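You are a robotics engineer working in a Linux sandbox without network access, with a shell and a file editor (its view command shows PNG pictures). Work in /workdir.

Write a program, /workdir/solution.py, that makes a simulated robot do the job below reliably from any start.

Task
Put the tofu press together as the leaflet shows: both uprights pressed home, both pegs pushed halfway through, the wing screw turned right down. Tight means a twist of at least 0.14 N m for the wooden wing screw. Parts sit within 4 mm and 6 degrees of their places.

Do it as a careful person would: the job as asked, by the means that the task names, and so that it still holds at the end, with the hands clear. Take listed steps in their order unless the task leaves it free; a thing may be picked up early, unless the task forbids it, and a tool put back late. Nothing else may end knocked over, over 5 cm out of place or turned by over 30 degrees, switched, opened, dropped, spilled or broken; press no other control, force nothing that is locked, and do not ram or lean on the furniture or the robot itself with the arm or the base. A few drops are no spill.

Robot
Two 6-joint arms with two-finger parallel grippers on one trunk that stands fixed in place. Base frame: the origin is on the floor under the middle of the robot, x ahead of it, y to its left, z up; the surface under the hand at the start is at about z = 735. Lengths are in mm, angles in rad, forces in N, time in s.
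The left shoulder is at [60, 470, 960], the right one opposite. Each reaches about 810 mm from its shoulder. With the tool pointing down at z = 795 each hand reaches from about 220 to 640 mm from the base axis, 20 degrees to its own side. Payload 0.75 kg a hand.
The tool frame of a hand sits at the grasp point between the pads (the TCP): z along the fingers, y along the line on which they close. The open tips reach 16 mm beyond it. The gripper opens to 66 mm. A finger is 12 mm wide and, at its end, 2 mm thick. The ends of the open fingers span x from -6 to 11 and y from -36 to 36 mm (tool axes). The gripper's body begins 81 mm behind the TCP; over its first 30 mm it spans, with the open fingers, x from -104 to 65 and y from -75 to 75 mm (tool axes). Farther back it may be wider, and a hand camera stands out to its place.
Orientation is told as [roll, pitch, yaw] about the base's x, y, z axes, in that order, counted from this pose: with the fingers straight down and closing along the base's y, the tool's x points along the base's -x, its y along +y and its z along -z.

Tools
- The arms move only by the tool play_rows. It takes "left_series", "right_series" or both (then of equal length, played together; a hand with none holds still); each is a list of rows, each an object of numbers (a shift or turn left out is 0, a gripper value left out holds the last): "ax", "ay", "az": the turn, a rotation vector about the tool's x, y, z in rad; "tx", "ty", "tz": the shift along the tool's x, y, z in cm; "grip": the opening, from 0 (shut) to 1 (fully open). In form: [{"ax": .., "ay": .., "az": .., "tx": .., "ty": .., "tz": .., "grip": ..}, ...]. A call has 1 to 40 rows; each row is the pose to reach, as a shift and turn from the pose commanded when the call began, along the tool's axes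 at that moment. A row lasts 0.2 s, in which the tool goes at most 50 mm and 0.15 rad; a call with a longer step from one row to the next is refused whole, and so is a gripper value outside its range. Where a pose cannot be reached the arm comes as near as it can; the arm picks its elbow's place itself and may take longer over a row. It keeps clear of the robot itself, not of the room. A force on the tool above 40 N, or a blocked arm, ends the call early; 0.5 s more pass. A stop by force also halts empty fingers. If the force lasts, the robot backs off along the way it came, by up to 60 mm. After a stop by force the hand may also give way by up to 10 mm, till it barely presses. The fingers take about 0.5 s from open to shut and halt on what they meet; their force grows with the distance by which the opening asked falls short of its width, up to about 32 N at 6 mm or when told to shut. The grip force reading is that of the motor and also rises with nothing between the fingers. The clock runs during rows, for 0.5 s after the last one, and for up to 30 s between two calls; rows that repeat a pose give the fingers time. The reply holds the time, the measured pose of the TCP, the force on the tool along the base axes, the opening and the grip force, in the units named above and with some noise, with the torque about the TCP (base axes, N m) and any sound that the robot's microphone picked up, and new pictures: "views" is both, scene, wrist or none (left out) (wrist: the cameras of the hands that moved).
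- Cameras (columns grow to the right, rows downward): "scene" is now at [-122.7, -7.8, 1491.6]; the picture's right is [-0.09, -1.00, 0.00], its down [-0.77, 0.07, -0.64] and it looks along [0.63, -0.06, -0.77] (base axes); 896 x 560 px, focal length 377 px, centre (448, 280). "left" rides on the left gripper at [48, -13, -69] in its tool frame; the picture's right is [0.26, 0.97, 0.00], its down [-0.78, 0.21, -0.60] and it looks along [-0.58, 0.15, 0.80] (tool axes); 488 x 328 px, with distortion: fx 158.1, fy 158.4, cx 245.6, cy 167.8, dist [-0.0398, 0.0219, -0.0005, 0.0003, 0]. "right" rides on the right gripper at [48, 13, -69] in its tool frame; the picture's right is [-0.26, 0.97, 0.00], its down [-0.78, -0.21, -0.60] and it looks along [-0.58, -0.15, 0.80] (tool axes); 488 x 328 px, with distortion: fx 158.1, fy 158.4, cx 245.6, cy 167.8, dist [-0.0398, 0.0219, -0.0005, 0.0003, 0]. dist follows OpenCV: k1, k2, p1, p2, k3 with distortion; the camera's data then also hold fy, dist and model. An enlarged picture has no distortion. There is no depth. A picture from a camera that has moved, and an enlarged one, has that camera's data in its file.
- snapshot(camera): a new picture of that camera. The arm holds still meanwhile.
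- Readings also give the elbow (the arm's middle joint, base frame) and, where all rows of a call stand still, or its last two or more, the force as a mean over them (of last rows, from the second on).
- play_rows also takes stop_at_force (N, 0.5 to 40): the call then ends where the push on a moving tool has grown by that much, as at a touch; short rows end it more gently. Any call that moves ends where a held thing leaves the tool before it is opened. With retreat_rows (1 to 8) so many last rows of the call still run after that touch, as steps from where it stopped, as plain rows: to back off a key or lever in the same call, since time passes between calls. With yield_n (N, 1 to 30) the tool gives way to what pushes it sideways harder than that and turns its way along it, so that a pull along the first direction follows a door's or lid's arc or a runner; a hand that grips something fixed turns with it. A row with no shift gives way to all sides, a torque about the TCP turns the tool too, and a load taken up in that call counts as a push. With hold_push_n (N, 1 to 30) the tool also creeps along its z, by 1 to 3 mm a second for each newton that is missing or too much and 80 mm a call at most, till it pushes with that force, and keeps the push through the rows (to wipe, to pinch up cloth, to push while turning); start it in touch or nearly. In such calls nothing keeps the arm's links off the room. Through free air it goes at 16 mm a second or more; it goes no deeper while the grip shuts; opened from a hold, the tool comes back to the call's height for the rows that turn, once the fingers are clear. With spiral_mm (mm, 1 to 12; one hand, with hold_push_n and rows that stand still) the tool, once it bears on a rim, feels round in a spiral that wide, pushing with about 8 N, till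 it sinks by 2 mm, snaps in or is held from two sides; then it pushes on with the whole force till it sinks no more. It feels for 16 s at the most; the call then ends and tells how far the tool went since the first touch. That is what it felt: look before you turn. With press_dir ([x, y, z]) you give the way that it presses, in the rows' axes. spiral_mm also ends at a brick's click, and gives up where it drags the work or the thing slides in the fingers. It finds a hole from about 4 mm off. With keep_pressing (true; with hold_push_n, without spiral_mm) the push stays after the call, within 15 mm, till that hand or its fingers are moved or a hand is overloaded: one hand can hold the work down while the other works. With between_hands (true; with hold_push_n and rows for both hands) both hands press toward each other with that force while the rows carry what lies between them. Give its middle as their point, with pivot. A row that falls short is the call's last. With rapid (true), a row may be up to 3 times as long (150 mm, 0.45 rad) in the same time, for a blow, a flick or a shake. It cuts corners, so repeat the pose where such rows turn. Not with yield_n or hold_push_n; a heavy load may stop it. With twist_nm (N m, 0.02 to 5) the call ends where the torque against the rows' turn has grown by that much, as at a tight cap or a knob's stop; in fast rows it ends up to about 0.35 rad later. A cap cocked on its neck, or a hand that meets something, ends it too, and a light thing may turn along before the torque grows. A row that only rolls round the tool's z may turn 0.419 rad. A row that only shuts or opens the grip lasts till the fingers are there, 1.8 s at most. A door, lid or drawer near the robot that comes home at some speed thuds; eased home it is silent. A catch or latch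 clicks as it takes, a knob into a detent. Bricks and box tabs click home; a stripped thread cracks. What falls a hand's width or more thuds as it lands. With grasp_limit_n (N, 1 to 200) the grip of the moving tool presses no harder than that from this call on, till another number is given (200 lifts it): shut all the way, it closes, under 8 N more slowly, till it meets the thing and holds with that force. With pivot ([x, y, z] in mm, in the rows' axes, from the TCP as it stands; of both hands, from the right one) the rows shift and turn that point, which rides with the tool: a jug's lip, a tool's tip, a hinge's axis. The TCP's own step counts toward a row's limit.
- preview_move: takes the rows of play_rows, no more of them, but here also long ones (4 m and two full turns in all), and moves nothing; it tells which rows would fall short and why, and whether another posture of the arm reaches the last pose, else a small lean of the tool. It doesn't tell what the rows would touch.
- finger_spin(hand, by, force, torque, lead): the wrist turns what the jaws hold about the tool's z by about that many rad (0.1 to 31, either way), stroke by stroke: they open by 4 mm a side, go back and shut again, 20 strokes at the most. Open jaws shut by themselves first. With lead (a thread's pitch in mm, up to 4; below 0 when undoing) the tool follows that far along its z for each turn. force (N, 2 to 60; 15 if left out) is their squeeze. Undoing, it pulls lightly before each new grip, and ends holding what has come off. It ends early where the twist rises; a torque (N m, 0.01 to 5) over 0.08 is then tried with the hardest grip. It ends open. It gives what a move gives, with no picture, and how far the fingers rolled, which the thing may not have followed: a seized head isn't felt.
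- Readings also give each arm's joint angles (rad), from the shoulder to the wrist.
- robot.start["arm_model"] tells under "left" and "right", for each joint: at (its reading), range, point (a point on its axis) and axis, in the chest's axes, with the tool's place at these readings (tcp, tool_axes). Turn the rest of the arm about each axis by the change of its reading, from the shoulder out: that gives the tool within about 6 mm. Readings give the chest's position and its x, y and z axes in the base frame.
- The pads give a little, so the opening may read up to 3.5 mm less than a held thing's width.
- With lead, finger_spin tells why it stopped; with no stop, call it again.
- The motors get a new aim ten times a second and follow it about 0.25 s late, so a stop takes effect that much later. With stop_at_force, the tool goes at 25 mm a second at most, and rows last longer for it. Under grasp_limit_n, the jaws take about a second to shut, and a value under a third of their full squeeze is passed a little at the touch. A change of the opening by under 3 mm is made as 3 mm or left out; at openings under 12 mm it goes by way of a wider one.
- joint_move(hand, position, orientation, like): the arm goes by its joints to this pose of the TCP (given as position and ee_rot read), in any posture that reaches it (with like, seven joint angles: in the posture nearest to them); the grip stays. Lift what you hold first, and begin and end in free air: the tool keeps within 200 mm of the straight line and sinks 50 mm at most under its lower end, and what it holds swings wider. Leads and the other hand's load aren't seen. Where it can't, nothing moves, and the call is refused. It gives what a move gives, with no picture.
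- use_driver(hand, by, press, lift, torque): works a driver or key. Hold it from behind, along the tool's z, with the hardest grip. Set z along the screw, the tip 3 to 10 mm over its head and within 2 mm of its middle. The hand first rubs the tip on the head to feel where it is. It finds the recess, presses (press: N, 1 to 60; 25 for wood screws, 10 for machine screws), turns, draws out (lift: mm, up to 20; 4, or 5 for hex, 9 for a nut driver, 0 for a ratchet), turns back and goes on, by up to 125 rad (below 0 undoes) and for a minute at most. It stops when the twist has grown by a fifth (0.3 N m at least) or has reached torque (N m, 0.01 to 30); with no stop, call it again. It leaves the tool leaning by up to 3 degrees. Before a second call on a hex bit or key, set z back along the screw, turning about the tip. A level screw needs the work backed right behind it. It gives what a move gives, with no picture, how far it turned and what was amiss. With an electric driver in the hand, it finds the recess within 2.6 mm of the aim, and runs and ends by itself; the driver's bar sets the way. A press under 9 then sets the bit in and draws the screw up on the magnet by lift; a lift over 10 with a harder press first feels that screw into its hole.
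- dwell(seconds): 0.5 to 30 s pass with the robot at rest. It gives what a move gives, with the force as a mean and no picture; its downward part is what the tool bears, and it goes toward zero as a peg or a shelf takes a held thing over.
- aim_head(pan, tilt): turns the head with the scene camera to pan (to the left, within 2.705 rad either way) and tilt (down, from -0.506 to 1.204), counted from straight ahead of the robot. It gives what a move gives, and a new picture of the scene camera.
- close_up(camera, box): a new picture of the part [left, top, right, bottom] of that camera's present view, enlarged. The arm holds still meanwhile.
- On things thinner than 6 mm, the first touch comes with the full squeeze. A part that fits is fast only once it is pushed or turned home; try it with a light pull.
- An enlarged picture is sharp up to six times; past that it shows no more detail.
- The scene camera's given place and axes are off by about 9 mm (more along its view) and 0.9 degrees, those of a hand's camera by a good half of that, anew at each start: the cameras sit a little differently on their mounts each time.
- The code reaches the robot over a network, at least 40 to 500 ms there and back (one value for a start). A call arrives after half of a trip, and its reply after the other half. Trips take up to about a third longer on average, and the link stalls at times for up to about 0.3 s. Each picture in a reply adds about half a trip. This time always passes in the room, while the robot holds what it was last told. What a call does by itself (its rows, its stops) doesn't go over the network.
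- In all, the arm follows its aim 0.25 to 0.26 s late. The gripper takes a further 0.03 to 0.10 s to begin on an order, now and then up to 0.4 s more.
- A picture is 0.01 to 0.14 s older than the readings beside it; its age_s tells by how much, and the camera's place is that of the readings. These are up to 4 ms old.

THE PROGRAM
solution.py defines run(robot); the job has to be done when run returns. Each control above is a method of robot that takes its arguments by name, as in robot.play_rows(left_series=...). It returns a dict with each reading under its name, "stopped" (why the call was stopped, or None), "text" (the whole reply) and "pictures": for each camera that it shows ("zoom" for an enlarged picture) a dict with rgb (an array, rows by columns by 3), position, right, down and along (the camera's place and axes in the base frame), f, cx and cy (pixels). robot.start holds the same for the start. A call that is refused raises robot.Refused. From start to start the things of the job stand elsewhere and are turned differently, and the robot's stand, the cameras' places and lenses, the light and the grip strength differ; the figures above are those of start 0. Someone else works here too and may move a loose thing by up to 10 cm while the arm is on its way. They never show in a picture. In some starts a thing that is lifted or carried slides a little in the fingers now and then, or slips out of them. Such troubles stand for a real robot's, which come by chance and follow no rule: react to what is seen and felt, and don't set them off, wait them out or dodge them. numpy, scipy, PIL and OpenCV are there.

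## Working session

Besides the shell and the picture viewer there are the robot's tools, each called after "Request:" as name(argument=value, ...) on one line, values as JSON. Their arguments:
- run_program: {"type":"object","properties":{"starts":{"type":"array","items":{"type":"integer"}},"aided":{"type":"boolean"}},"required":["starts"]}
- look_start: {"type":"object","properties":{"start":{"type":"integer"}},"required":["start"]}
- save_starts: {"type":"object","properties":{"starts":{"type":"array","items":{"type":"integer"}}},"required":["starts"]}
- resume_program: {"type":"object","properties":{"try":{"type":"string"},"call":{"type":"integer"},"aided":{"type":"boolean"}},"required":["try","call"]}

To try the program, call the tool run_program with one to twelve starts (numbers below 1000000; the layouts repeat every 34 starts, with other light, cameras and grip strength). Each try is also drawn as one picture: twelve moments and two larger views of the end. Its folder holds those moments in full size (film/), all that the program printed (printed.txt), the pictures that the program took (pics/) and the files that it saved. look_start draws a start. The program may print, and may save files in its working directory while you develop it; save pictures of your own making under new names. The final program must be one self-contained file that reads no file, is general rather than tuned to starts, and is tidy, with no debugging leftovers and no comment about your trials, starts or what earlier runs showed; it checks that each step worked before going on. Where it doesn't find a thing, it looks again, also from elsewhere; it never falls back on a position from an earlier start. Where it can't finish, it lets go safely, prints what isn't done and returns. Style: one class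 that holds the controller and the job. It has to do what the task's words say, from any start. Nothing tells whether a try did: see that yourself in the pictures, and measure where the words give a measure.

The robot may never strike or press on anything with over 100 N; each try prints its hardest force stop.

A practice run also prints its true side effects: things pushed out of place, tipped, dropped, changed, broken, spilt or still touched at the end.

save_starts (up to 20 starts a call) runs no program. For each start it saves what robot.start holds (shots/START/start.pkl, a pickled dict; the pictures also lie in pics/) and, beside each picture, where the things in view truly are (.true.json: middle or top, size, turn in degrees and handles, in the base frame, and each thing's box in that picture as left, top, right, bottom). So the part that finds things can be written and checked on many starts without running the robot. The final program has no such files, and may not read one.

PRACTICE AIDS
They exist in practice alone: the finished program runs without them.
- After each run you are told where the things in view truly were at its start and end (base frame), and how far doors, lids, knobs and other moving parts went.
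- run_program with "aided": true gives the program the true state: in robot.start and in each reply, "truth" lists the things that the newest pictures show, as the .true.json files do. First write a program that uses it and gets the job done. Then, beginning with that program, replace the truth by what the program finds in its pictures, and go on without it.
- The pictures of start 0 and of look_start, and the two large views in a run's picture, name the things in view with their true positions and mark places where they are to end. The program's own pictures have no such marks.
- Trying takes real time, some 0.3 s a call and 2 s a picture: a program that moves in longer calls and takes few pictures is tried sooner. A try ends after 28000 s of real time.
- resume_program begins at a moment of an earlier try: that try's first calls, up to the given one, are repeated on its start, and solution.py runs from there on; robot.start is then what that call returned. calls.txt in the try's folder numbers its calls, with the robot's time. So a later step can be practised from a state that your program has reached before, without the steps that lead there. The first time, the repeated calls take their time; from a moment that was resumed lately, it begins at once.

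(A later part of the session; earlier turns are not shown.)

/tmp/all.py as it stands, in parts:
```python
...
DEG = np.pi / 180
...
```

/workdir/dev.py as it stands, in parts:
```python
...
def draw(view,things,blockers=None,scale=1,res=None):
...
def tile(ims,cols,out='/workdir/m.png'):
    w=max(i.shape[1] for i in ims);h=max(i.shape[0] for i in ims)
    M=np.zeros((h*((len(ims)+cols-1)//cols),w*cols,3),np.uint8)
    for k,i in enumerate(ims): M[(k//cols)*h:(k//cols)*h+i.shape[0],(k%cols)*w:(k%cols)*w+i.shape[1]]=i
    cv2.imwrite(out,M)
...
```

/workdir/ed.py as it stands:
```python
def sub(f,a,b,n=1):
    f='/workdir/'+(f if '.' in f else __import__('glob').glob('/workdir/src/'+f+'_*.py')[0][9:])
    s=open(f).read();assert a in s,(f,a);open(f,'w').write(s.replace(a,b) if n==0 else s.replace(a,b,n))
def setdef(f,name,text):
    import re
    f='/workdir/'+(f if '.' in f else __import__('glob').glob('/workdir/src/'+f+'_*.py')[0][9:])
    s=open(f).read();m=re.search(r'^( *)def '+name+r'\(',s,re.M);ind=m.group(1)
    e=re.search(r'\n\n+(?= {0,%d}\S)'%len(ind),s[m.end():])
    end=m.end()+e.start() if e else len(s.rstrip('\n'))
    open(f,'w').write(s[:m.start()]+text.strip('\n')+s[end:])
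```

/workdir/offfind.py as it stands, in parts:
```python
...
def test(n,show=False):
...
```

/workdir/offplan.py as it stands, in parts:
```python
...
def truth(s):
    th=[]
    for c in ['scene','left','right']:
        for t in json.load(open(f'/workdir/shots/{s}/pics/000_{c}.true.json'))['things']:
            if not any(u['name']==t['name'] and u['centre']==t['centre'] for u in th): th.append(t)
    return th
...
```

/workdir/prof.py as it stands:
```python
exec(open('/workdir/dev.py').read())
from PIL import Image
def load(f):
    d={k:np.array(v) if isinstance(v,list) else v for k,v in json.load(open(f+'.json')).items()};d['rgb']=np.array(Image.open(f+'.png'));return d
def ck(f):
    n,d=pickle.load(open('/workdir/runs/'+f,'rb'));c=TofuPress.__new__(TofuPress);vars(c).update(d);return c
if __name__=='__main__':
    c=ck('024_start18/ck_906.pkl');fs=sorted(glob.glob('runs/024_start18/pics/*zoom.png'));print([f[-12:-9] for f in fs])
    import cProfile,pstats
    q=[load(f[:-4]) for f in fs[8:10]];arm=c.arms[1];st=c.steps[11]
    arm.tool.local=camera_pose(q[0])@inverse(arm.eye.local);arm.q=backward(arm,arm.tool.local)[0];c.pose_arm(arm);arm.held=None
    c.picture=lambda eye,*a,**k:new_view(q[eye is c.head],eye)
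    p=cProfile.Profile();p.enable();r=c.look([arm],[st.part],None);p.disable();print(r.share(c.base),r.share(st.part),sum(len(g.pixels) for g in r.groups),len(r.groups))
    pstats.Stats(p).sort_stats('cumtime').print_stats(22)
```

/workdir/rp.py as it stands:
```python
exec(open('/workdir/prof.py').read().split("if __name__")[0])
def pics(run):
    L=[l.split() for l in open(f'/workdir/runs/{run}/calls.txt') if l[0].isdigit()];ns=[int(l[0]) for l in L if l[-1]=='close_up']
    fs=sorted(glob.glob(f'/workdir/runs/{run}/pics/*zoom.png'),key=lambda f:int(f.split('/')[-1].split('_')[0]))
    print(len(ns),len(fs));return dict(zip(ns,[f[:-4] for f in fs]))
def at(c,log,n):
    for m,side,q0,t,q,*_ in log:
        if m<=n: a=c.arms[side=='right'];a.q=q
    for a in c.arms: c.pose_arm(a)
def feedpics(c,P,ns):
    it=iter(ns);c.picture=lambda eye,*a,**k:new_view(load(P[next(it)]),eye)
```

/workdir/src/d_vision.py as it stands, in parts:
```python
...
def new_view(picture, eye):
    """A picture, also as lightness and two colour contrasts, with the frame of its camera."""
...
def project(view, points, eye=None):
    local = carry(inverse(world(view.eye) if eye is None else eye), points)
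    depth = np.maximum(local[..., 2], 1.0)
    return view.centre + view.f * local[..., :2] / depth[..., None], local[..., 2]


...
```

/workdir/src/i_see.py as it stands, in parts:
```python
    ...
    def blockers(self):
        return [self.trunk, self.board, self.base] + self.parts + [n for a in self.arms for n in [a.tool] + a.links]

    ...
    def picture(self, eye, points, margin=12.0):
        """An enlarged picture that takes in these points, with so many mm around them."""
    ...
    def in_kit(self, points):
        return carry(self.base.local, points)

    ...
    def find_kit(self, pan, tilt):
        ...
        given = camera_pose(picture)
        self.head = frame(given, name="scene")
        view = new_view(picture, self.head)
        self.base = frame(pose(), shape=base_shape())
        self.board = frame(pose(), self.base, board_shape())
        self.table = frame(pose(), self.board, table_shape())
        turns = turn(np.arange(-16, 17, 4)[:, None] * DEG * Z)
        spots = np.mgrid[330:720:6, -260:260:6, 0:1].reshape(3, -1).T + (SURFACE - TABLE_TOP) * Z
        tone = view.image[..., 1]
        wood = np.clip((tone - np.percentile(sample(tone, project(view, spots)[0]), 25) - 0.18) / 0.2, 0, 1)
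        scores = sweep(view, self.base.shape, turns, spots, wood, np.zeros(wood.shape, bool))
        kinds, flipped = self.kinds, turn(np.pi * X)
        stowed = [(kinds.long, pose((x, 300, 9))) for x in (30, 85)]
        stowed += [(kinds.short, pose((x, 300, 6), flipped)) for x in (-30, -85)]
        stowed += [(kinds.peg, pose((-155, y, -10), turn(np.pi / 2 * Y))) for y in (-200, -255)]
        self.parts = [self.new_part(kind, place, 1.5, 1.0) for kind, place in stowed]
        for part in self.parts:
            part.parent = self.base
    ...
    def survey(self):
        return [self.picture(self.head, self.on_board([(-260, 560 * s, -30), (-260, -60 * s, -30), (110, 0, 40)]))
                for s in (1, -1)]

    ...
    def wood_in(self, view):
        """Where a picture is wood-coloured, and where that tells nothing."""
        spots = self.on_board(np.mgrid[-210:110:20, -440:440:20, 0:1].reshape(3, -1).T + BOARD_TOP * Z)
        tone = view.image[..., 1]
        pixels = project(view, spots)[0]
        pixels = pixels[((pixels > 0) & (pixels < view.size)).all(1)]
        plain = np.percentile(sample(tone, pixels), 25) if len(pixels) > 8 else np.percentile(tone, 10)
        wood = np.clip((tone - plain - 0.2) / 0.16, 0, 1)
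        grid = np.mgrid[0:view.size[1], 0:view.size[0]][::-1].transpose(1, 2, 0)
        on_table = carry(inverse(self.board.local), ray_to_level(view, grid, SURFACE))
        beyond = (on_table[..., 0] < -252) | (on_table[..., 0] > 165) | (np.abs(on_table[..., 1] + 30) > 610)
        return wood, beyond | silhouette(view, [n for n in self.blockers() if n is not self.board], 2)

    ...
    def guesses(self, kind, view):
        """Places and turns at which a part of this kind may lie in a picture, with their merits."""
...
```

```bash
cd /workdir; cat src/c_parts.py src/f_plan.py
```

```text
# ---------------------------------------------------------------- the kit
# Kit axes: the origin is the middle of the base's top, x away from the robot, y along the base.

SURFACE, BOARD_TOP, TABLE_TOP = 735.0, -24.0, -36.0
GROOVE_X, NOTCH_Y, POST_Y = 50.3, 65.0, 108.0
SIDE_AXES = np.array([Y, Z, X]).T


def board_shape():
    """The board with its racks, sockets and rails."""
    s = new_shape()
    add_box(s, (-220, -450, TABLE_TOP), (120, 450, BOARD_TOP), 0.5, ends=(0, 0.25), solid=False)
    add_solid(s, (-220, -450, TABLE_TOP), (120, 450, BOARD_TOP))
    for y in (375, 270):
        add_box(s, (-191.8, y - 19.8, BOARD_TOP), (-148.2, y + 19.8, -12), 0, ends=(0, 0.3), weight=0.5)
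        add_slot(s, (-170, y, -12), (12.8, 9.8))
    for x in (-180, -130):
        add_box(s, (x - 4, -270, BOARD_TOP), (x + 4, -185, -9), 0, ends=(0, 1), weight=0.5)
    for x in (-85, -30, 30, 85):
        for near in (x - 13.5, x + 5.5):
            add_solid(s, (near, 275, BOARD_TOP), (near + 8, 325, -6))
    add_rod(s, 20, BOARD_TOP, 0, ends=(0, 1), centre=(-145, -375), weight=0.3)
    add_circle(s, (-145, -375, 0), Z, 9.8, hole=True, weight=0.5)
    return finished(s)


def table_shape():
    """The table, with room for the leaflet and for what else lies behind and beside the board."""
    s = new_shape()
    add_solid(s, (-600, -900, TABLE_TOP - 40), (600, 900, TABLE_TOP))
    add_solid(s, (165, -240, TABLE_TOP), (330, 240, 240))
    add_solid(s, (140, -700, TABLE_TOP), (500, 700, 10))
    add_solid(s, (-600, 560, TABLE_TOP), (500, 900, 10))
    return finished(s)


def base_shape():
    s = new_shape()
    add_box(s, (-85, -135, BOARD_TOP), (85, 135, 0), 3, ends=(0.2, 1))
    for k in (-1, 1):
        add_slot(s, (GROOVE_X * k, 0, 0), (5.3, 85.6), weight=0.5)
        add_slot(s, (0, POST_Y * k, 0), (12.3, 9.3), weight=2)
    return finished(s)


def side_shape(half, height, notch, floor, holes, rows):
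    """A mould side: thickness along x, length along y, its notches open toward +z."""
    s = new_shape()
    low, high = -height / 2, height / 2
    cuts = [notch + 5.4, notch - 5.4, -notch + 5.4, -notch - 5.4]
    outline = [(-half, low), (half, low), (half, high)]
    for a, b in (cuts[:2], cuts[2:]):
        outline += [(a, high), (a, floor), (b, floor), (b, high)]
    add_prism(s, outline + [(-half, high)], -5, 5, 0.0, SIDE_AXES)
    add_solid(s, (-5, -half, low), (5, half, floor))
    for a, b in ((cuts[0], half), (cuts[2], cuts[1]), (-half, cuts[3])):
        add_solid(s, (-5, a, low), (5, b, high))
    for y in holes:
        for z in rows:
            for k in (-1, 1):
                add_circle(s, (5 * k, y, z), k * X, 2, hole=True, weight=0.4)
    return finished(s)


def plate_shape():
    s = new_shape()
    add_box(s, (-43, -58, -19), (43, 58, -9.3), 0.9, ends=(0.5, 1))
    add_rod(s, 10.8, -9.3, 19, 1.0, ends=(0, 0.5), weight=0.6)
    return finished(s)


def block_shape():
    s = new_shape()
    add_rod(s, 22, -28, 28, 2.5, ends=(0, 1))
    add_circle(s, (0, 0, -28), -Z, 22, 1.5)
    add_circle(s, (0, 0, 28), Z, 11.1, hole=True)
    add_circle(s, (0, 0, -28), -Z, 12.7, hole=True)
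    return finished(s)


def upright_shape():
    s = new_shape()
    add_box(s, (-16, -13, -53), (16, 13, 23), 2.0)
    add_box(s, (-12, -9, -71), (12, 9, -53), 1.75, ends=(1, 0))
    add_box(s, (-12, -9, 23), (12, 9, 71), 2.0, ends=(0, 1))
    for k in (-1, 1):
        add_circle(s, (12 * k, 0, 52), k * X, 4.5, hole=True, weight=1.5)
    return finished(s)


def beam_shape():
    s = new_shape()
    add_box(s, (-22, -130, -12), (22, 130, 12), 2.25)
    for k in (-1, 1):
        add_circle(s, (0, 0, 12 * k), k * Z, 9.5, hole=True)
        for y in (-POST_Y, POST_Y):
            add_slot(s, (0, y, 12 * k), (12.6, 9.7), k)
    return finished(s)


def peg_shape():
    s = new_shape()
    add_rod(s, 4, -35, 35, ends=(0, 0))
    add_rod(s, 2.8, -40, 40, ends=(0, 0), weight=0)
    for k in (-1, 1):
        add_circle(s, (0, 0, 40 * k), k * Z, 2.8, weight=2)
    return finished(s)


def screw_shape():
    s = new_shape()
    add_box(s, (-7.5, -27, 16.75), (7.5, 27, 35.5), 3.75)
    add_rod(s, 8, 9.25, 16.75, ends=(0, 0), weight=0.5)
    add_rod(s, 14, -0.75, 9.25, 1.0)
    add_rod(s, 9.1, -21, -0.75, ends=(0, 0), weight=0.3)
    add_rod(s, 7, -30, -21, ends=(0, 0))
    add_rod(s, 5, -35.5, -30, ends=(0, 0), weight=0)
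    add_circle(s, (0, 0, -35.5), -Z, 5)
    return finished(s)


# ---------------------------------------------------------------- the robot's own shapes

FULL_OPENING, RELEASE = 66.0, 7.0
PAD = np.array([3.5, 0.0, 8.0])
HAND_CAMERA = np.array([48.0, 0.0, -69.0])


def finger_section(z, opening):
    """A finger's extent at z in tool axes: lowest and highest x, inner and outer y."""
    back = 16 - z
    return (-1.3 - 0.346 * back, 8.3 + 0.21 * back, opening / 2 + 0.06 + 0.092 * back,
            opening / 2 + min(2.7 + 0.406 * back, 28))


@lru_cache(maxsize=None)
def hand_shape(opening):
    """The gripper in tool axes. Its edges are the fingers' outline as the hand's camera sees it;
    its balls (middle and radius) enclose it, with more room the farther they are from the tips."""
    s, balls = new_shape(), []
    for k in (-1, 1):
        levels = (16, 11, 5, -2, -10, -22, -36, -56)
        for top, bottom in zip(levels, levels[1:]):
            low, high, _, outer = finger_section(0.3 * top + 0.7 * bottom, opening)
            inner = finger_section(top, opening)[2]
            add_solid(s, (low, min(k * inner, k * outer), bottom), (high, max(k * inner, k * outer), top))
        middle = k * (opening / 2 + 18)
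        add_solid(s, (-26, middle - 10, -77), (24, middle + 10, -56))
        for i, j, first, second in ((0, 2, -X, -k * Y), (1, 3, X, k * Y)):
            ends = [finger_section(z, opening) for z in (16, -22)]
            add_edge(s, *[(e[i], k * e[j], z) for e, z in zip(ends, (16, -22))], first, second, step=2)
        low, high, inner, _ = finger_section(16, opening)
        add_edge(s, (low, k * inner, 16), (high, k * inner, 16), -k * Y, Z, step=1.2)
        for z in (14.4, 12, 9, 5.5, 1.5, -3.5, -10, -17, -25, -35, -47, -64):
            low, high, inner, outer = finger_section(max(z, -56), opening)
            radius = (outer - inner) / 2
            balls += [(x, k * (inner + outer) / 2, z, radius * (1.1 if z > 0 else 1.25))
                      for x in np.linspace(low + 0.8 * radius, high - 0.8 * radius, 3 if z > -30 else 2)]
    add_solid(s, (-23, -76, -103), (23, 76, -77))
    add_solid(s, (-42, -26, -200), (24, 26, -103))
    add_solid(s, (-118, -24, -145), (-42, 24, -98))
    add_solid(s, (20, -32, -104), (65, 32, -79))
    balls += [(x, y, -90, 21) for x in (-11, 11) for y in np.linspace(-64, 64, 6)]
    balls += [(-8, 0, z, 42) for z in (-130, -165, -200)] + [(x, 0, -121, 36) for x in (-60, -96)]
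    balls += [(50, y, -91, 24) for y in (-16, 16)]
    s.balls = np.array(balls)
    return finished(s)


def link_shape(radius, span):
    s = new_shape()
    add_solid(s, (-radius, -radius, -radius), (radius, radius, span + 0.5 * radius), round_=True)
    return finished(s)


def trunk_shape(shoulders):
    s = new_shape()
    add_solid(s, (-400, -700, 780), (148, 700, 915))
    for x, y, z in shoulders:
        add_solid(s, (x - 100, y - 100, 780), (x + 100, y + 100, z - 25), round_=True)
    return finished(s)


# ---------------------------------------------------------------- room to move, and ways to hold

def clearance(points, radii, solids, cap=30.0):
    """How far balls at points (any leading axes) stay from the solids, up to cap."""
    flat = np.asarray(points, np.float32).reshape(-1, 3)
    radii = np.broadcast_to(radii, np.shape(points)[:-1]).reshape(-1)
    out = np.full(len(flat), cap, np.float32)
    if not len(flat):
        return out.reshape(np.shape(points)[:-1])
    x, y, z = np.ascontiguousarray(flat.T)
    room = radii + np.float32(cap)
    bounds = np.einsum("nij,nj->ni", np.abs(solids.axes), solids.half)
    low, high = flat.min(0) - room.max(), flat.max(0) + room.max()
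    for k in np.nonzero(((solids.centre + bounds > low) & (solids.centre - bounds < high)).all(1))[0]:
        centre, bound = solids.centre[k].astype(np.float32), bounds[k].astype(np.float32)
        near = np.nonzero(np.abs(z - centre[2]) - room < bound[2])[0]
        near = near[np.abs(y[near] - centre[1]) - room[near] < bound[1]]
        near = near[np.abs(x[near] - centre[0]) - room[near] < bound[0]]
        local = (flat[near] - centre) @ solids.axes[k]
        over = np.abs(local) - solids.half[k]
        if solids.round[k]:
            over[:, 0], over[:, 1] = np.hypot(local[:, 0], local[:, 1]) - solids.half[k, 0], -1e3
        distance = np.linalg.norm(np.maximum(over, 0), axis=1) + np.minimum(over.max(1), 0)
        out[near] = np.minimum(out[near], distance - radii[near])
    return out.reshape(np.shape(points)[:-1])


def carry_all(poses, points):
    return points @ np.swapaxes(poses[..., :3, :3], -1, -2) + poses[..., None, :3, 3]


def hand_room(tools, openings, solids, cap=8.0):
    """The least clearance of the hand at each of these tool poses, with its opening there."""
    shut = hand_shape(0).balls
    spacing = np.outer(np.sign(shut[:, 1]) * (shut[:, 2] > -80), Y) / 2
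    balls = shut[:, :3] + np.asarray(openings, float)[..., None, None] * spacing
    return clearance(carry_all(tools, balls), shut[:, 3], solids, cap).min(-1)


def backed(tools, distance):
    """Tool poses drawn back along their own fingers."""
    return tools @ pose(-distance * Z)


def round_pinches(levels, width, cost):
    return [((0, 0, z), turn(a * Z) @ X, width, cost(z)) for z in levels for a in np.arange(12) * np.pi / 12]


def new_kind(name, shape, pinches, rests, twins=2):
    """A kind of part. A pinch is the middle between the pads, the line on which they close, the
    width and a cost; a rest is a turn in which it may lie; twins counts its like turns about z."""
    tools, widths, plays, costs = [], [], [], []
    for point, axis, width, cost, *play in pinches:
        start = Z if abs(axis[2]) < 0.5 else X
        for y in (np.array(axis), -np.array(axis)):
            for z in turn(np.arange(36)[:, None] * np.pi / 18 * y) @ start:
                axes = np.c_[np.cross(y, z), y, z]
                tools.append(pose(point - axes @ PAD, axes))
                widths.append(width)
                plays.append(min(play[0] if play else 16.0, FULL_OPENING - width))
                costs.append(cost)
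    tools, widths, plays, costs = (np.array(v, float) for v in (tools, widths, plays, costs))
    solids = solids_of([frame(pose(), shape=shape)])
    way_in = np.stack([backed(tools, d) for d in (0, 12, 25)], 1)
    keep = ((hand_room(way_in, (widths + plays)[:, None], solids).min(1) > 0.4)
            & (hand_room(tools, widths + 1.5, solids) > -0.2))
    return Record(name=name, shape=shape, rests=[turn(np.array(r, float) * DEG) if np.ndim(r) == 1 else r
                                                 for r in rests],
                  grasps=tools[keep], widths=widths[keep], openings=(widths + plays)[keep], costs=costs[keep],
                  twins=np.array([pose(axes=turn(2 * np.pi * k / twins * Z)) for k in range(twins)]))


def tilted(rolls, tilts):
    """Rests of a part that is first rolled about its z and then tipped over, in degrees."""
    return [turn(t * DEG * Y) @ turn(r * DEG * Z) for r in rolls for t in tilts]


def peg_kind():
    """Grasps in which the hand's camera sees the peg's free end endways on cost more."""
    pinches = round_pinches([-34, -30, -9, 9, 30, 34], 8, lambda z: 0.6 * (abs(z) > 32))
    peg = new_kind("peg", peg_shape(), pinches, tilted([0], [90]), 24)
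    pads, eyes = carry_all(peg.grasps, np.array([PAD, HAND_CAMERA])).transpose(1, 0, 2)
    sights = unit(eyes + 40 * np.sign(pads[:, 2:]) * Z)
    peg.costs += 10 * np.maximum(0.55 - np.linalg.norm(sights[:, :2], axis=1), 0)
    return peg


def kinds_of_part():
    long_pinches = [((0, y, z), X, 10, abs(y) / 60 + (z < 20)) for y in (-48, -25, 0, 25, 48) for z in (21, -21)]
    long_pinches += [((0, 76 * k, z), X, 10, 1.8) for k in (-1, 1) for z in (20, -14)]
    long_pinches += [((x, 77.7 * k, 27), Y, 14.6, 5.0, 4.0) for k in (-1, 1) for x in (-4, 4)]
    short_pinches = [((0, y, z), X, 10, abs(y) / 50 + (z > 0)) for y in (-32, -16, 0, 16, 32) for z in (-18, 18)]
    short_pinches += [((0, y, -23), X, 10, 0.7 + abs(y) / 50) for y in (-58, -28, -14, 0, 14, 28, 58)]
    short_pinches += [((x, 62.8 * k, 22), Y, 14.3, 6.0, 4.0) for k in (-1, 1) for x in (-4, 4)]
    plate_pinches = round_pinches([9, 13], 21.6, lambda z: (z - 9) / 5)
    plate_pinches += [((x, y, -14), Z, 9.7, 3) for x, y in ((32, 0), (-32, 0), (0, 47), (0, -47))]
    upright_pinches = [((0, 0, z), axis, width, abs(z + 5) / 50) for z in (-38, -22, -6, 10)
                       for axis, width in ((X, 32), (Y, 26))]
    upright_pinches += [((0, 0, z), axis, width, z / 60) for z in (38, 60) for axis, width in ((X, 24), (Y, 18))]
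    beam_pinches = [((0, y, 2 * (axis is X)), axis, width, abs(y) / 30) for y in (-75, -50, -25, 0, 25, 50, 75)
                    for axis, width in ((X, 44), (Z, 24))]
    screw_pinches = [((0, y, 27), X, 15, abs(y) / 20) for y in (-15, 0, 15)] + [((0, 0, 27), Y, 54, 1.5)]
    screw_pinches += round_pinches([4.3], 28, lambda z: 1.0) + round_pinches([-12], 18.2, lambda z: 0.5)
    side_rests = [(0, 0, 0), (0, 90, 0), (180, 0, 0)]
    return Record(
        long=new_kind("long side", side_shape(85, 66, NOTCH_Y, 3, (-45, -15, 15, 45), (9, -13)),
                      long_pinches, side_rests),
        short=new_kind("short side", side_shape(70, 60, GROOVE_X, -1, (-30, -10, 10, 30), (-6, 16)),
                       short_pinches, side_rests),
        plate=new_kind("plate", plate_shape(), plate_pinches, [(0, 0, 0)] + tilted([0], [138]) + tilted([90], [149])),
        block=new_kind("block", block_shape(), round_pinches([-14, 0, 15], 44, lambda z: abs(z) / 40),
                       tilted([0], [0, 90, 180]), 24),
        upright=new_kind("upright", upright_shape(), upright_pinches,
                         tilted([90], [0, 78, 90, 102]) + tilted([0], [78, 90, 102])),
        beam=new_kind("beam", beam_shape(), beam_pinches, [(0, 0, 0), (0, 90, 0)]),
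        peg=peg_kind(),
        screw=new_kind("wing screw", screw_shape(), screw_pinches,
                       tilted([0], [88, 103]) + tilted([-25, 25], [115]) + tilted([-60, 60, 90], [125])
                       + tilted([0], [180]), 24))
```

```bash
cd /workdir; cat > w6.py <<'E'
exec(open('/workdir/rp.py').read())
P=pics('029_start106');c=ck('029_start106/ck_85.pkl')
ims=[]
for n in (88,):
    v=new_view(load(P[n]),c.head)
    ims.append(v.rgb[...,::-1])
    for k,(lo,hi) in ((1,(-0.1,0.7)),(2,(-0.2,0.9))):
        t=v.image[...,k];ims.append(cv2.applyColorMap((np.clip((t-lo)/(hi-lo),0,1)*255).astype(np.uint8),cv2.COLORMAP_JET))
    t=v.image[...,1]+.5*v.image[...,2];ims.append(cv2.applyColorMap((np.clip((t+.2)/(1.3),0,1)*255).astype(np.uint8),cv2.COLORMAP_JET))
tile(ims,2)
E
python3 w6.py
```

```text
132 132
```

View /workdir/m.png

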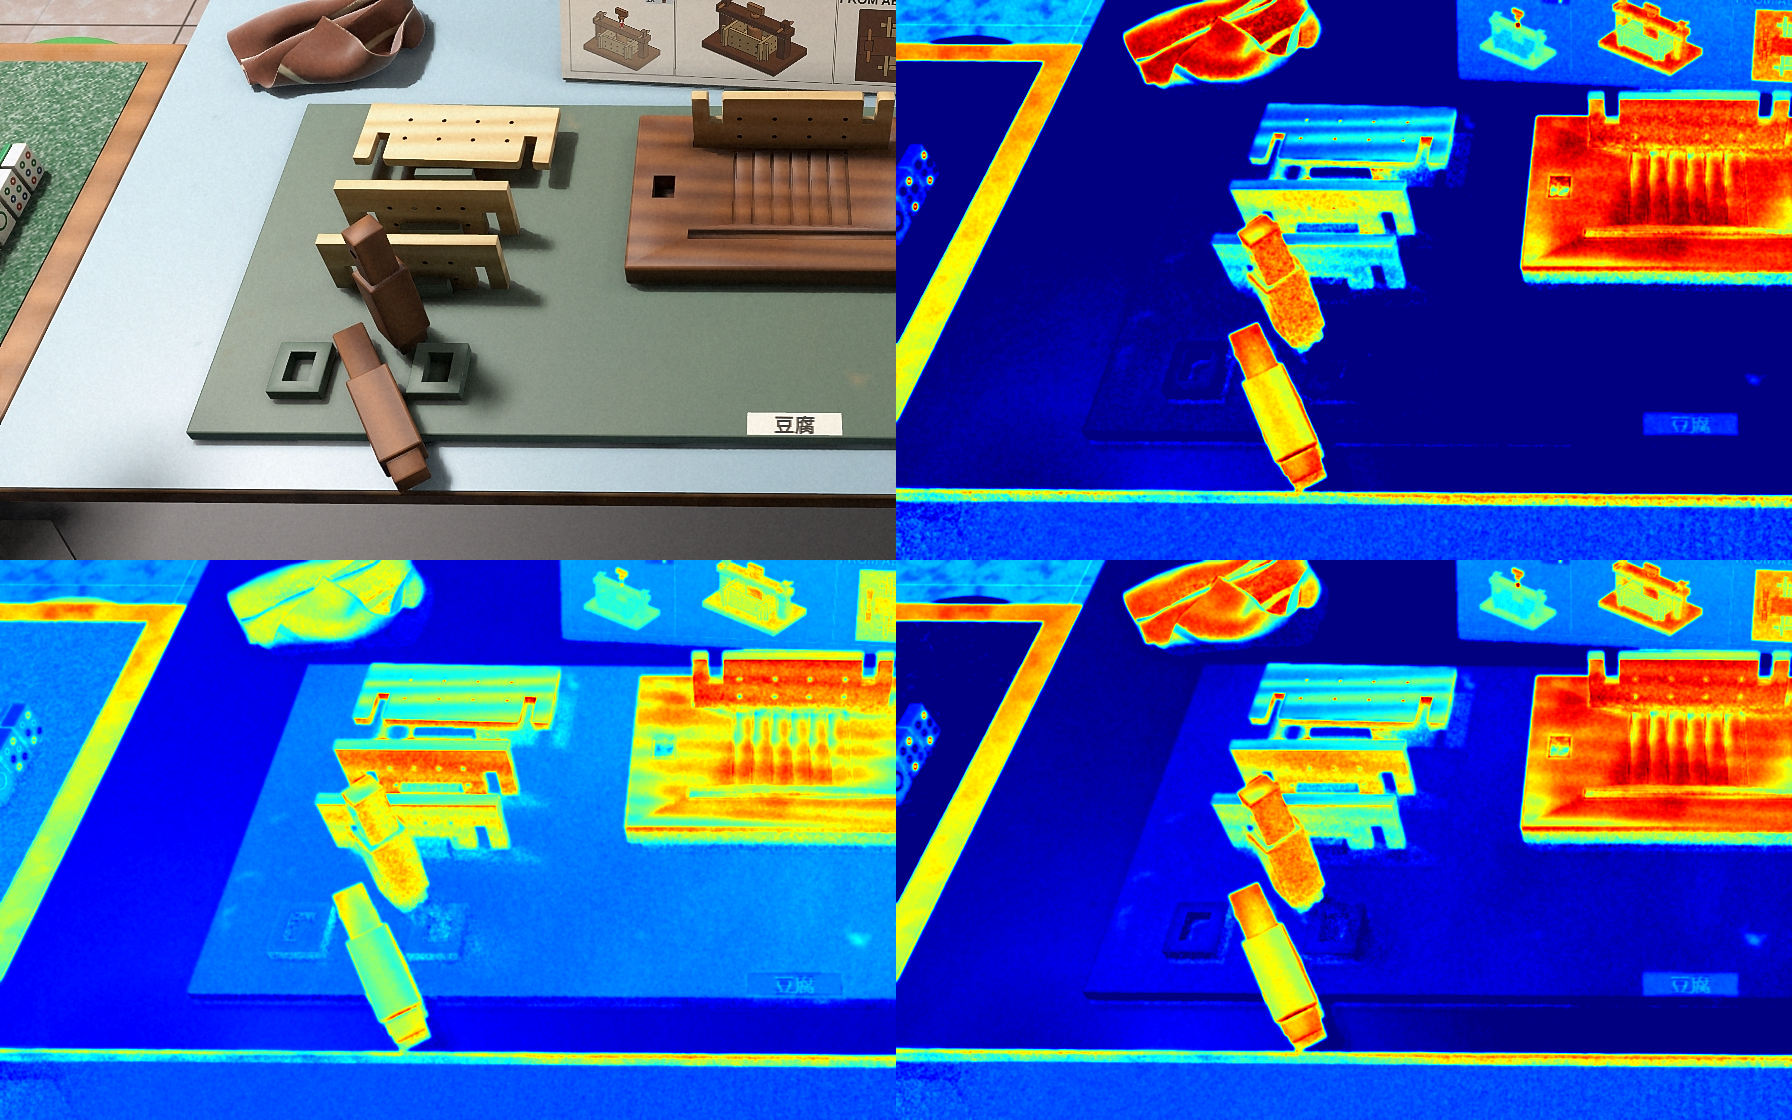

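```bash
cd /workdir; export OMP_NUM_THREADS=1 OPENBLAS_NUM_THREADS=1; (python3 offfind.py 34 35 36 37 38 39 40 41 42 43 44 45 > /tmp/ff_old.txt 2>&1 &) ; sleep 3; cat > /tmp/e.py <<'E'
from ed import *
sub('i','''        tone = view.image[..., 1]
        pixels = project(view, spots)[0]''','''        tone = view.image[..., 1] + 0.5 * view.image[..., 2]
        pixels = project(view, spots)[0]''')
sub('i','(tone - plain - 0.2) / 0.16','(tone - plain - 0.2) / 0.18')
E
PYTHONPATH=. python3 /tmp/e.py; python3 offfind.py 34 35 36 37 38 39 40 41 42 43 44 45 > /tmp/ff_new.txt 2>&1; sleep 5; paste -d'\n' /tmp/ff_old.txt /tmp/ff_new.txt
```

```text
34 [-0.  2.  6.]0.81 | beam 0.74 1,-0,-0 t0/0 | plate 0.93 -0,0,0 t0/0 | right 0.88 1,0,-1 t0/0 | right 0.91 -1,-0,1 t79/80 | block 0.88 0,-0,-0 t0/0 | screw 0.65 1,-0,-0 t100/103 12 35s
34 [-0.  2.  6.]0.81 | beam 0.75 0,-0,-0 t0/0 | plate 0.94 -0,0,0 t0/0 | right 0.89 1,0,-1 t0/0 | right 0.91 -1,-0,1 t79/80 | block 0.88 0,-0,-1 t0/0 | screw 0.65 1,-0,-0 t100/103 12 37s
35 [-0.  2.  8.]0.81 | beam 0.74 -0,-0,0 t0/0 | plate 0.92 -0,-0,0 t0/0 | right 0.89 -1,-0,1 t90/90 | right 0.82 -0,0,0 t90/90 | block 0.85 0,-1,-1 t0/0 | screw 0.78 -1,1,1 t104/103 12 25s
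35 [-0.  2.  8.]0.81 | beam 0.74 -0,-0,0 t0/0 | plate 0.94 -0,-0,0 t0/0 | right 0.90 -0,-0,1 t90/90 | right 0.84 -0,0,0 t90/90 | block 0.85 0,-1,-1 t0/0 | screw 0.78 -1,1,1 t104/103 12 27s
36 [ 1. -1. 23.]0.82 | beam 0.74 0,-0,-0 t0/0 | plate 0.93 -0,-0,1 t0/0 | right 0.91 0,0,-0 t90/90 | right 0.83 0,0,-0 t90/90 | block 0.86 -0,0,-0 t0/0 | screw 0.74 -1,1,1 t104/103 12 31s
36 [ 1. -1. 23.]0.82 | beam 0.74 0,-0,-0 t0/0 | plate 0.94 -0,-0,1 t0/0 | right 0.91 0,0,-0 t90/90 | right 0.84 0,0,-0 t90/90 | block 0.86 -0,0,-0 t0/0 | screw 0.75 -1,1,1 t104/103 12 39s
37 [ 0. -0. -7.]0.79 | beam 0.73 0,-0,-0 t0/0 | plate 0.90 0,-0,-0 t0/0 | right 0.91 -0,1,-0 t90/90 | right 0.91 -0,0,-0 t78/78 | block 0.92 1,-0,-1 t90/90 | screw 0.73 -2,1,1 t104/103 12 40s
37 [ 0. -0. -7.]0.79 | beam 0.73 0,-0,-0 t0/0 | plate 0.92 0,-0,-0 t0/0 | right 0.92 -0,1,-0 t90/90 | right 0.91 -0,0,-0 t78/78 | block 0.92 1,-0,-1 t90/90 | screw 0.72 -2,1,1 t104/103 12 39s
38 [  1.  -2. -14.]0.84 | beam 0.70 0,-0,-0 t0/0 | plate 0.92 -0,0,0 t0/0 | right 0.92 0,0,-0 t90/90 | right 0.88 0,0,-0 t0/0 | block 0.93 1,-0,-1 t90/90 | screw 0.73 0,-1,-0 t107/112 12 25s
38 [  1.  -2. -14.]0.84 | beam 0.70 0,-0,-0 t0/0 | plate 0.94 -0,0,0 t0/0 | right 0.91 0,0,-0 t90/90 | right 0.89 0,0,-0 t0/0 | block 0.94 1,-0,-1 t90/90 | screw 0.72 0,-1,0 t107/112 12 24s
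39 [-1. -1. 11.]0.83 | beam 0.80 -0,0,0 t0/0 | plate 0.95 -0,-0,1 t0/0 | right 0.92 -0,1,-0 t90/90 | right 0.95 0,1,-0 t90/90 | block 0.88 0,-0,-1 t0/0 | screw 0.77 -1,1,0 t104/103 12 35s
39 [-1. -1. 11.]0.83 | beam 0.81 -0,0,0 t0/0 | plate 0.94 -0,-0,0 t0/0 | right 0.93 -0,1,-0 t90/90 | right 0.95 0,1,-0 t90/90 | block 0.88 0,-0,-1 t0/0 | screw 0.78 -1,1,0 t104/103 12 38s
40 [-0.  0.  2.]0.84 | beam 0.67 -0,-0,0 t0/0 | plate 0.93 -0,-0,0 t0/0 | right 0.88 -0,0,-0 t90/90 | right 0.89 1,0,-1 t106/105 | block 0.86 0,-0,-1 t0/0 | screw 0.74 -0,-0,0 t101/103 12 32s
40 [-0.  0.  2.]0.84 | beam 0.67 -0,-0,0 t0/0 | plate 0.94 -0,-0,0 t0/0 | right 0.88 -0,0,-0 t90/90 | right 0.89 1,0,-1 t106/105 | block 0.86 0,-0,-1 t0/0 | screw 0.75 -0,-0,0 t101/103 12 25s
41 [-1.  3.  3.]0.82 | beam 0.71 -0,-0,0 t0/0 | plate 0.92 -0,-0,0 t0/0 | right 0.91 0,1,-0 t80/80 | right 0.92 -0,0,0 t90/90 | block 0.94 0,-1,-1 t90/90 | screw 0.77 -2,0,1 t104/103 12 33s
41 [-1.  3.  3.]0.82 | beam 0.71 -0,-0,0 t0/0 | plate 0.94 0,-0,0 t0/0 | right 0.92 0,1,-0 t80/80 | right 0.92 -0,0,0 t90/90 | block 0.95 0,-1,-1 t90/90 | screw 0.77 -2,0,1 t104/103 12 39s
42 [-1. -2.  9.]0.83 | beam 0.75 -0,-0,0 t0/0 | plate 0.92 -0,0,0 t0/0 | right 0.95 -0,0,-0 t100/100 | right 0.88 0,0,0 t90/90 | block 0.86 0,-0,-1 t0/0 | screw 0.45 234,84,14 t98/88!! 12 42s
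42 [-1. -2.  9.]0.83 | beam 0.75 -0,-0,0 t0/0 | plate 0.94 -0,0,0 t0/0 | right 0.95 -0,0,-0 t100/100 | right 0.89 0,0,0 t90/90 | block 0.86 0,-0,-1 t0/0 | screw 0.43 226,82,20 t113/88!! 12 40s
43 [  1.  -1. -18.]0.80 | beam 0.72 0,-0,-0 t0/0 | plate 0.93 0,-0,-0 t0/0 | right 0.92 0,0,-0 t90/90 | right 0.89 -0,-0,-0 t90/90 | block 0.88 1,-0,-1 t0/0 | screw 0.64 -3,-2,-1 t98/103 12 30s
43 [  1.  -1. -18.]0.80 | beam 0.72 0,-0,-0 t0/0 | plate 0.94 0,-0,-0 t0/0 | right 0.92 0,0,-0 t90/90 | right 0.89 -0,-0,-0 t90/90 | block 0.88 1,-0,-1 t0/0 | screw 0.64 -3,-2,-1 t98/103 12 34s
44 [-0. -1.  0.]0.77 | beam 0.77 1,-0,-1 t0/0 | plate 0.76 -1,0,1 t0/0 | right 0.89 0,0,-1 t90/90 | right 0.88 1,0,-0 t90/90 | block 0.89 0,-0,-0 t0/0 | screw 0.71 0,-0,0 t102/103 12 34s
44 [-0. -1.  0.]0.77 | beam 0.78 1,-0,-1 t0/0 | plate 0.92 -0,0,0 t0/0 | right 0.90 0,0,-1 t90/90 | right 0.88 1,0,-0 t90/90 | block 0.89 0,-0,-1 t0/0 | screw 0.71 0,-0,0 t102/103 12 27s
45 [  0.  -4. -10.]0.83 | beam 0.73 0,-0,-0 t0/0 | plate 0.94 -0,-0,0 t0/0 | right 0.94 0,0,0 t96/96 | right 0.92 0,0,-0 t90/90 | block 0.86 0,-0,-1 t0/0 | screw 0.71 0,1,1 t105/106 12 28s
45 [  0.  -4. -10.]0.83 | beam 0.73 0,-0,-0 t0/0 | plate 0.94 -0,-0,0 t0/0 | right 0.94 0,0,0 t96/96 | right 0.92 0,0,-0 t90/90 | block 0.86 0,-0,-1 t0/0 | screw 0.72 0,1,1 t105/106 12 30s
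```

```bash
cd /workdir; export OMP_NUM_THREADS=1 OPENBLAS_NUM_THREADS=1; cat > w7.py <<'E'
exec(open('/workdir/offfind.py').read().split("if __name__=='__main__':\n    for n in map")[0])
c=test(42);vs=c.survey()
ims=[draw(v,c.parts,c.blockers()) for v in vs]
for v in vs:
    w,k=c.wood_in(v);ims.append(np.dstack([k*120,w*255,w*255]).astype(np.uint8))
tile(ims,2)
for t in truth(8): print(t['name'],t['centre'],t.get('tilt'))
E
python3 w7.py
```

```text
42 [-1. -2.  9.]0.83 | beam 0.75 -0,-0,0 t0/0 | plate 0.94 -0,0,0 t0/0 | right 0.95 -0,0,-0 t100/100 | right 0.89 0,0,0 t90/90 | block 0.86 0,-0,-1 t0/0 | screw 0.43 226,82,20 t113/88!! 12 24s
long mould side [575.0, 270.0, 780.0] 0
short mould side [460.0, 270.0, 777.0] 0
locking peg [335.0, -230.0, 761.0] 90
long mould side [520.0, 270.0, 780.0] 0
short mould side [405.0, 270.0, 777.0] 0
locking peg [335.0, -285.0, 761.0] 90
pressing plate [455.0, -275.0, 766.0] 0
pressure block [307.0, -342.0, 775.0] 0
press beam [568.0, -335.0, 759.0] 0
press upright [366.0, 354.0, 760.0] 90
press upright [258.0, 214.0, 756.0] 100
wooden wing screw [381.0, -501.0, 749.0] 88
tofu press board [440.0, -30.0, 753.0] 0
tofu press base [490.0, -30.0, 759.0] 0
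tea cloth [713.0, 405.0, 754.0] None
```

View /workdir/m.png

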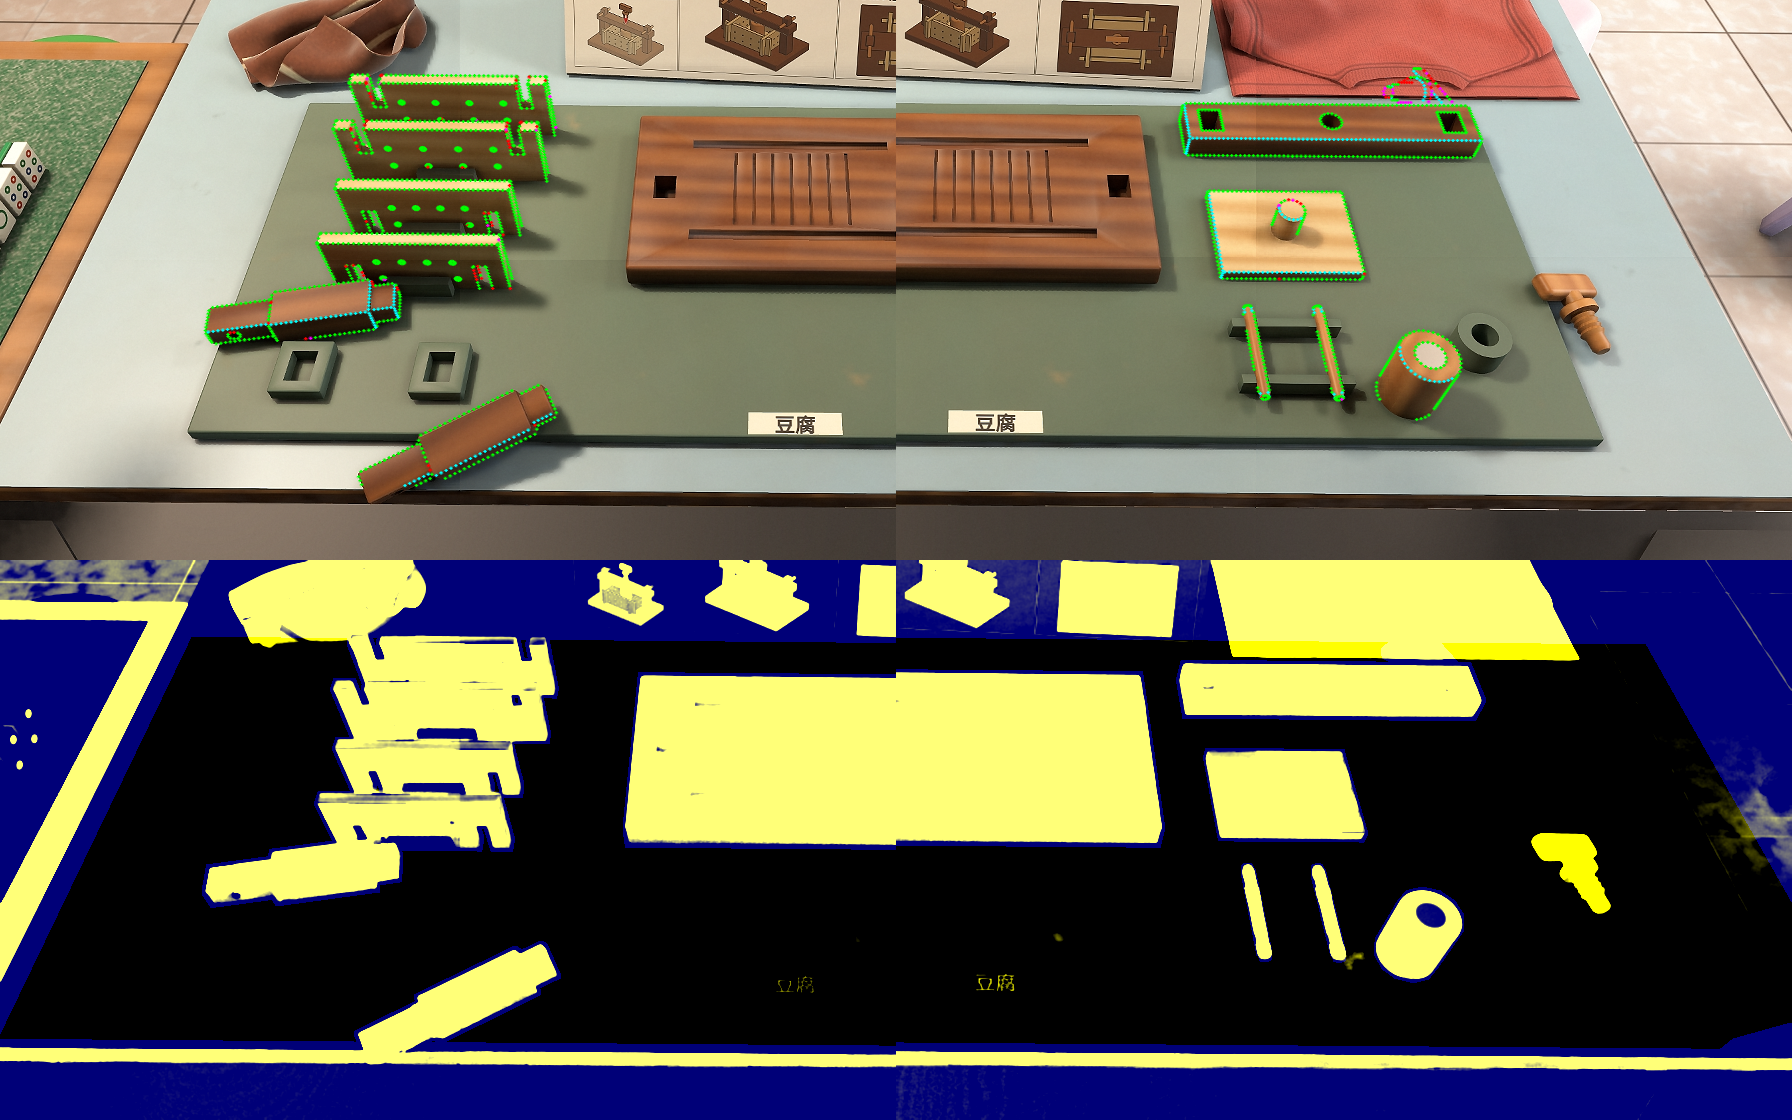

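```bash
cd /workdir; export OMP_NUM_THREADS=1 OPENBLAS_NUM_THREADS=1; cat > w7.py <<'E'
exec(open('/workdir/offfind.py').read().split("if __name__=='__main__':\n    for n in map")[0])
c=test(42);vs=c.survey();c.parts=c.parts[:-1]
G=c.guesses(c.kinds.screw,vs[1])
for g in G: print(g.local[:3,3],np.arccos(g.local[2,2])/DEG,g.merit)
v=c.picture(c.head,np.array([G[0].local[:3,3]*0+c.in_kit((-109,-471,-22))]),70)
tile([draw(v,[g],c.blockers()+[g],.5) for g in G if g.local[0,3]<450][:12],4)
E
python3 w7.py
```

```text
42 [-1. -2.  9.]0.83 | beam 0.75 -0,-0,0 t0/0 | plate 0.94 -0,0,0 t0/0 | right 0.95 -0,0,-0 t100/100 | right 0.89 0,0,0 t90/90 | block 0.86 0,-0,-1 t0/0 | screw 0.43 226,82,20 t113/88!! 12 25s
[ 373.32 -499.11  753.78] 89.98843826207732 0.3742162780712126
[ 624.09 -322.21  753.72] 84.61052399616314 0.17359982869068835
[ 628.7  -515.27  748.55] 85.23123670715728 0.17974149323094793
[ 371.18 -494.37  761.64] 101.19523396957317 0.30227608459382516
[ 395.93 -501.03  753.59] 109.57746704851175 0.12183864667860922
[ 614.99 -482.45  761.14] 102.42807832998713 0.35832084988355206
[ 370.58 -488.41  776.8 ] 117.55786745152757 0.24711552535799633
[ 609.41 -423.7   765.05] 112.38697667049946 0.35870821663528607
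[ 387.56 -490.74  766.14] 114.77945865137733 0.2002614681041242
[ 386.99 -484.48  768.61] 117.9876962377034 0.16952655901238842
[ 366.02 -489.66  766.74] 117.64668738730172 0.3081796995710126
[ 383.15 -493.12  767.38] 114.91852555848486 0.1900191843276025
[ 374.68 -464.64  790.12] 127.37282335591009 0.23134346854437465
[ 589.59 -480.84  788.29] 122.66846959892086 0.16975155633286254
[ 606.92 -528.79  775.98] 120.83512559164164 0.13141832699616612
[ 374.22 -469.71  783.82] 125.042544582809 0.15625676982882505
[ 376.21 -486.6   777.12] 122.88797737098675 0.21593167525318532
[ 359.49 -482.45  777.73] 128.63208349129826 0.22355164994913118
[ 342.32 -476.15  788.54] 122.38855372182582 0.18198802357959612
[ 566.48 -267.55  810.23] 124.73699061322222 0.33811685753728543
[ 379.57 -483.26  778.3 ] 124.36442666263859 0.1901666439314792
```

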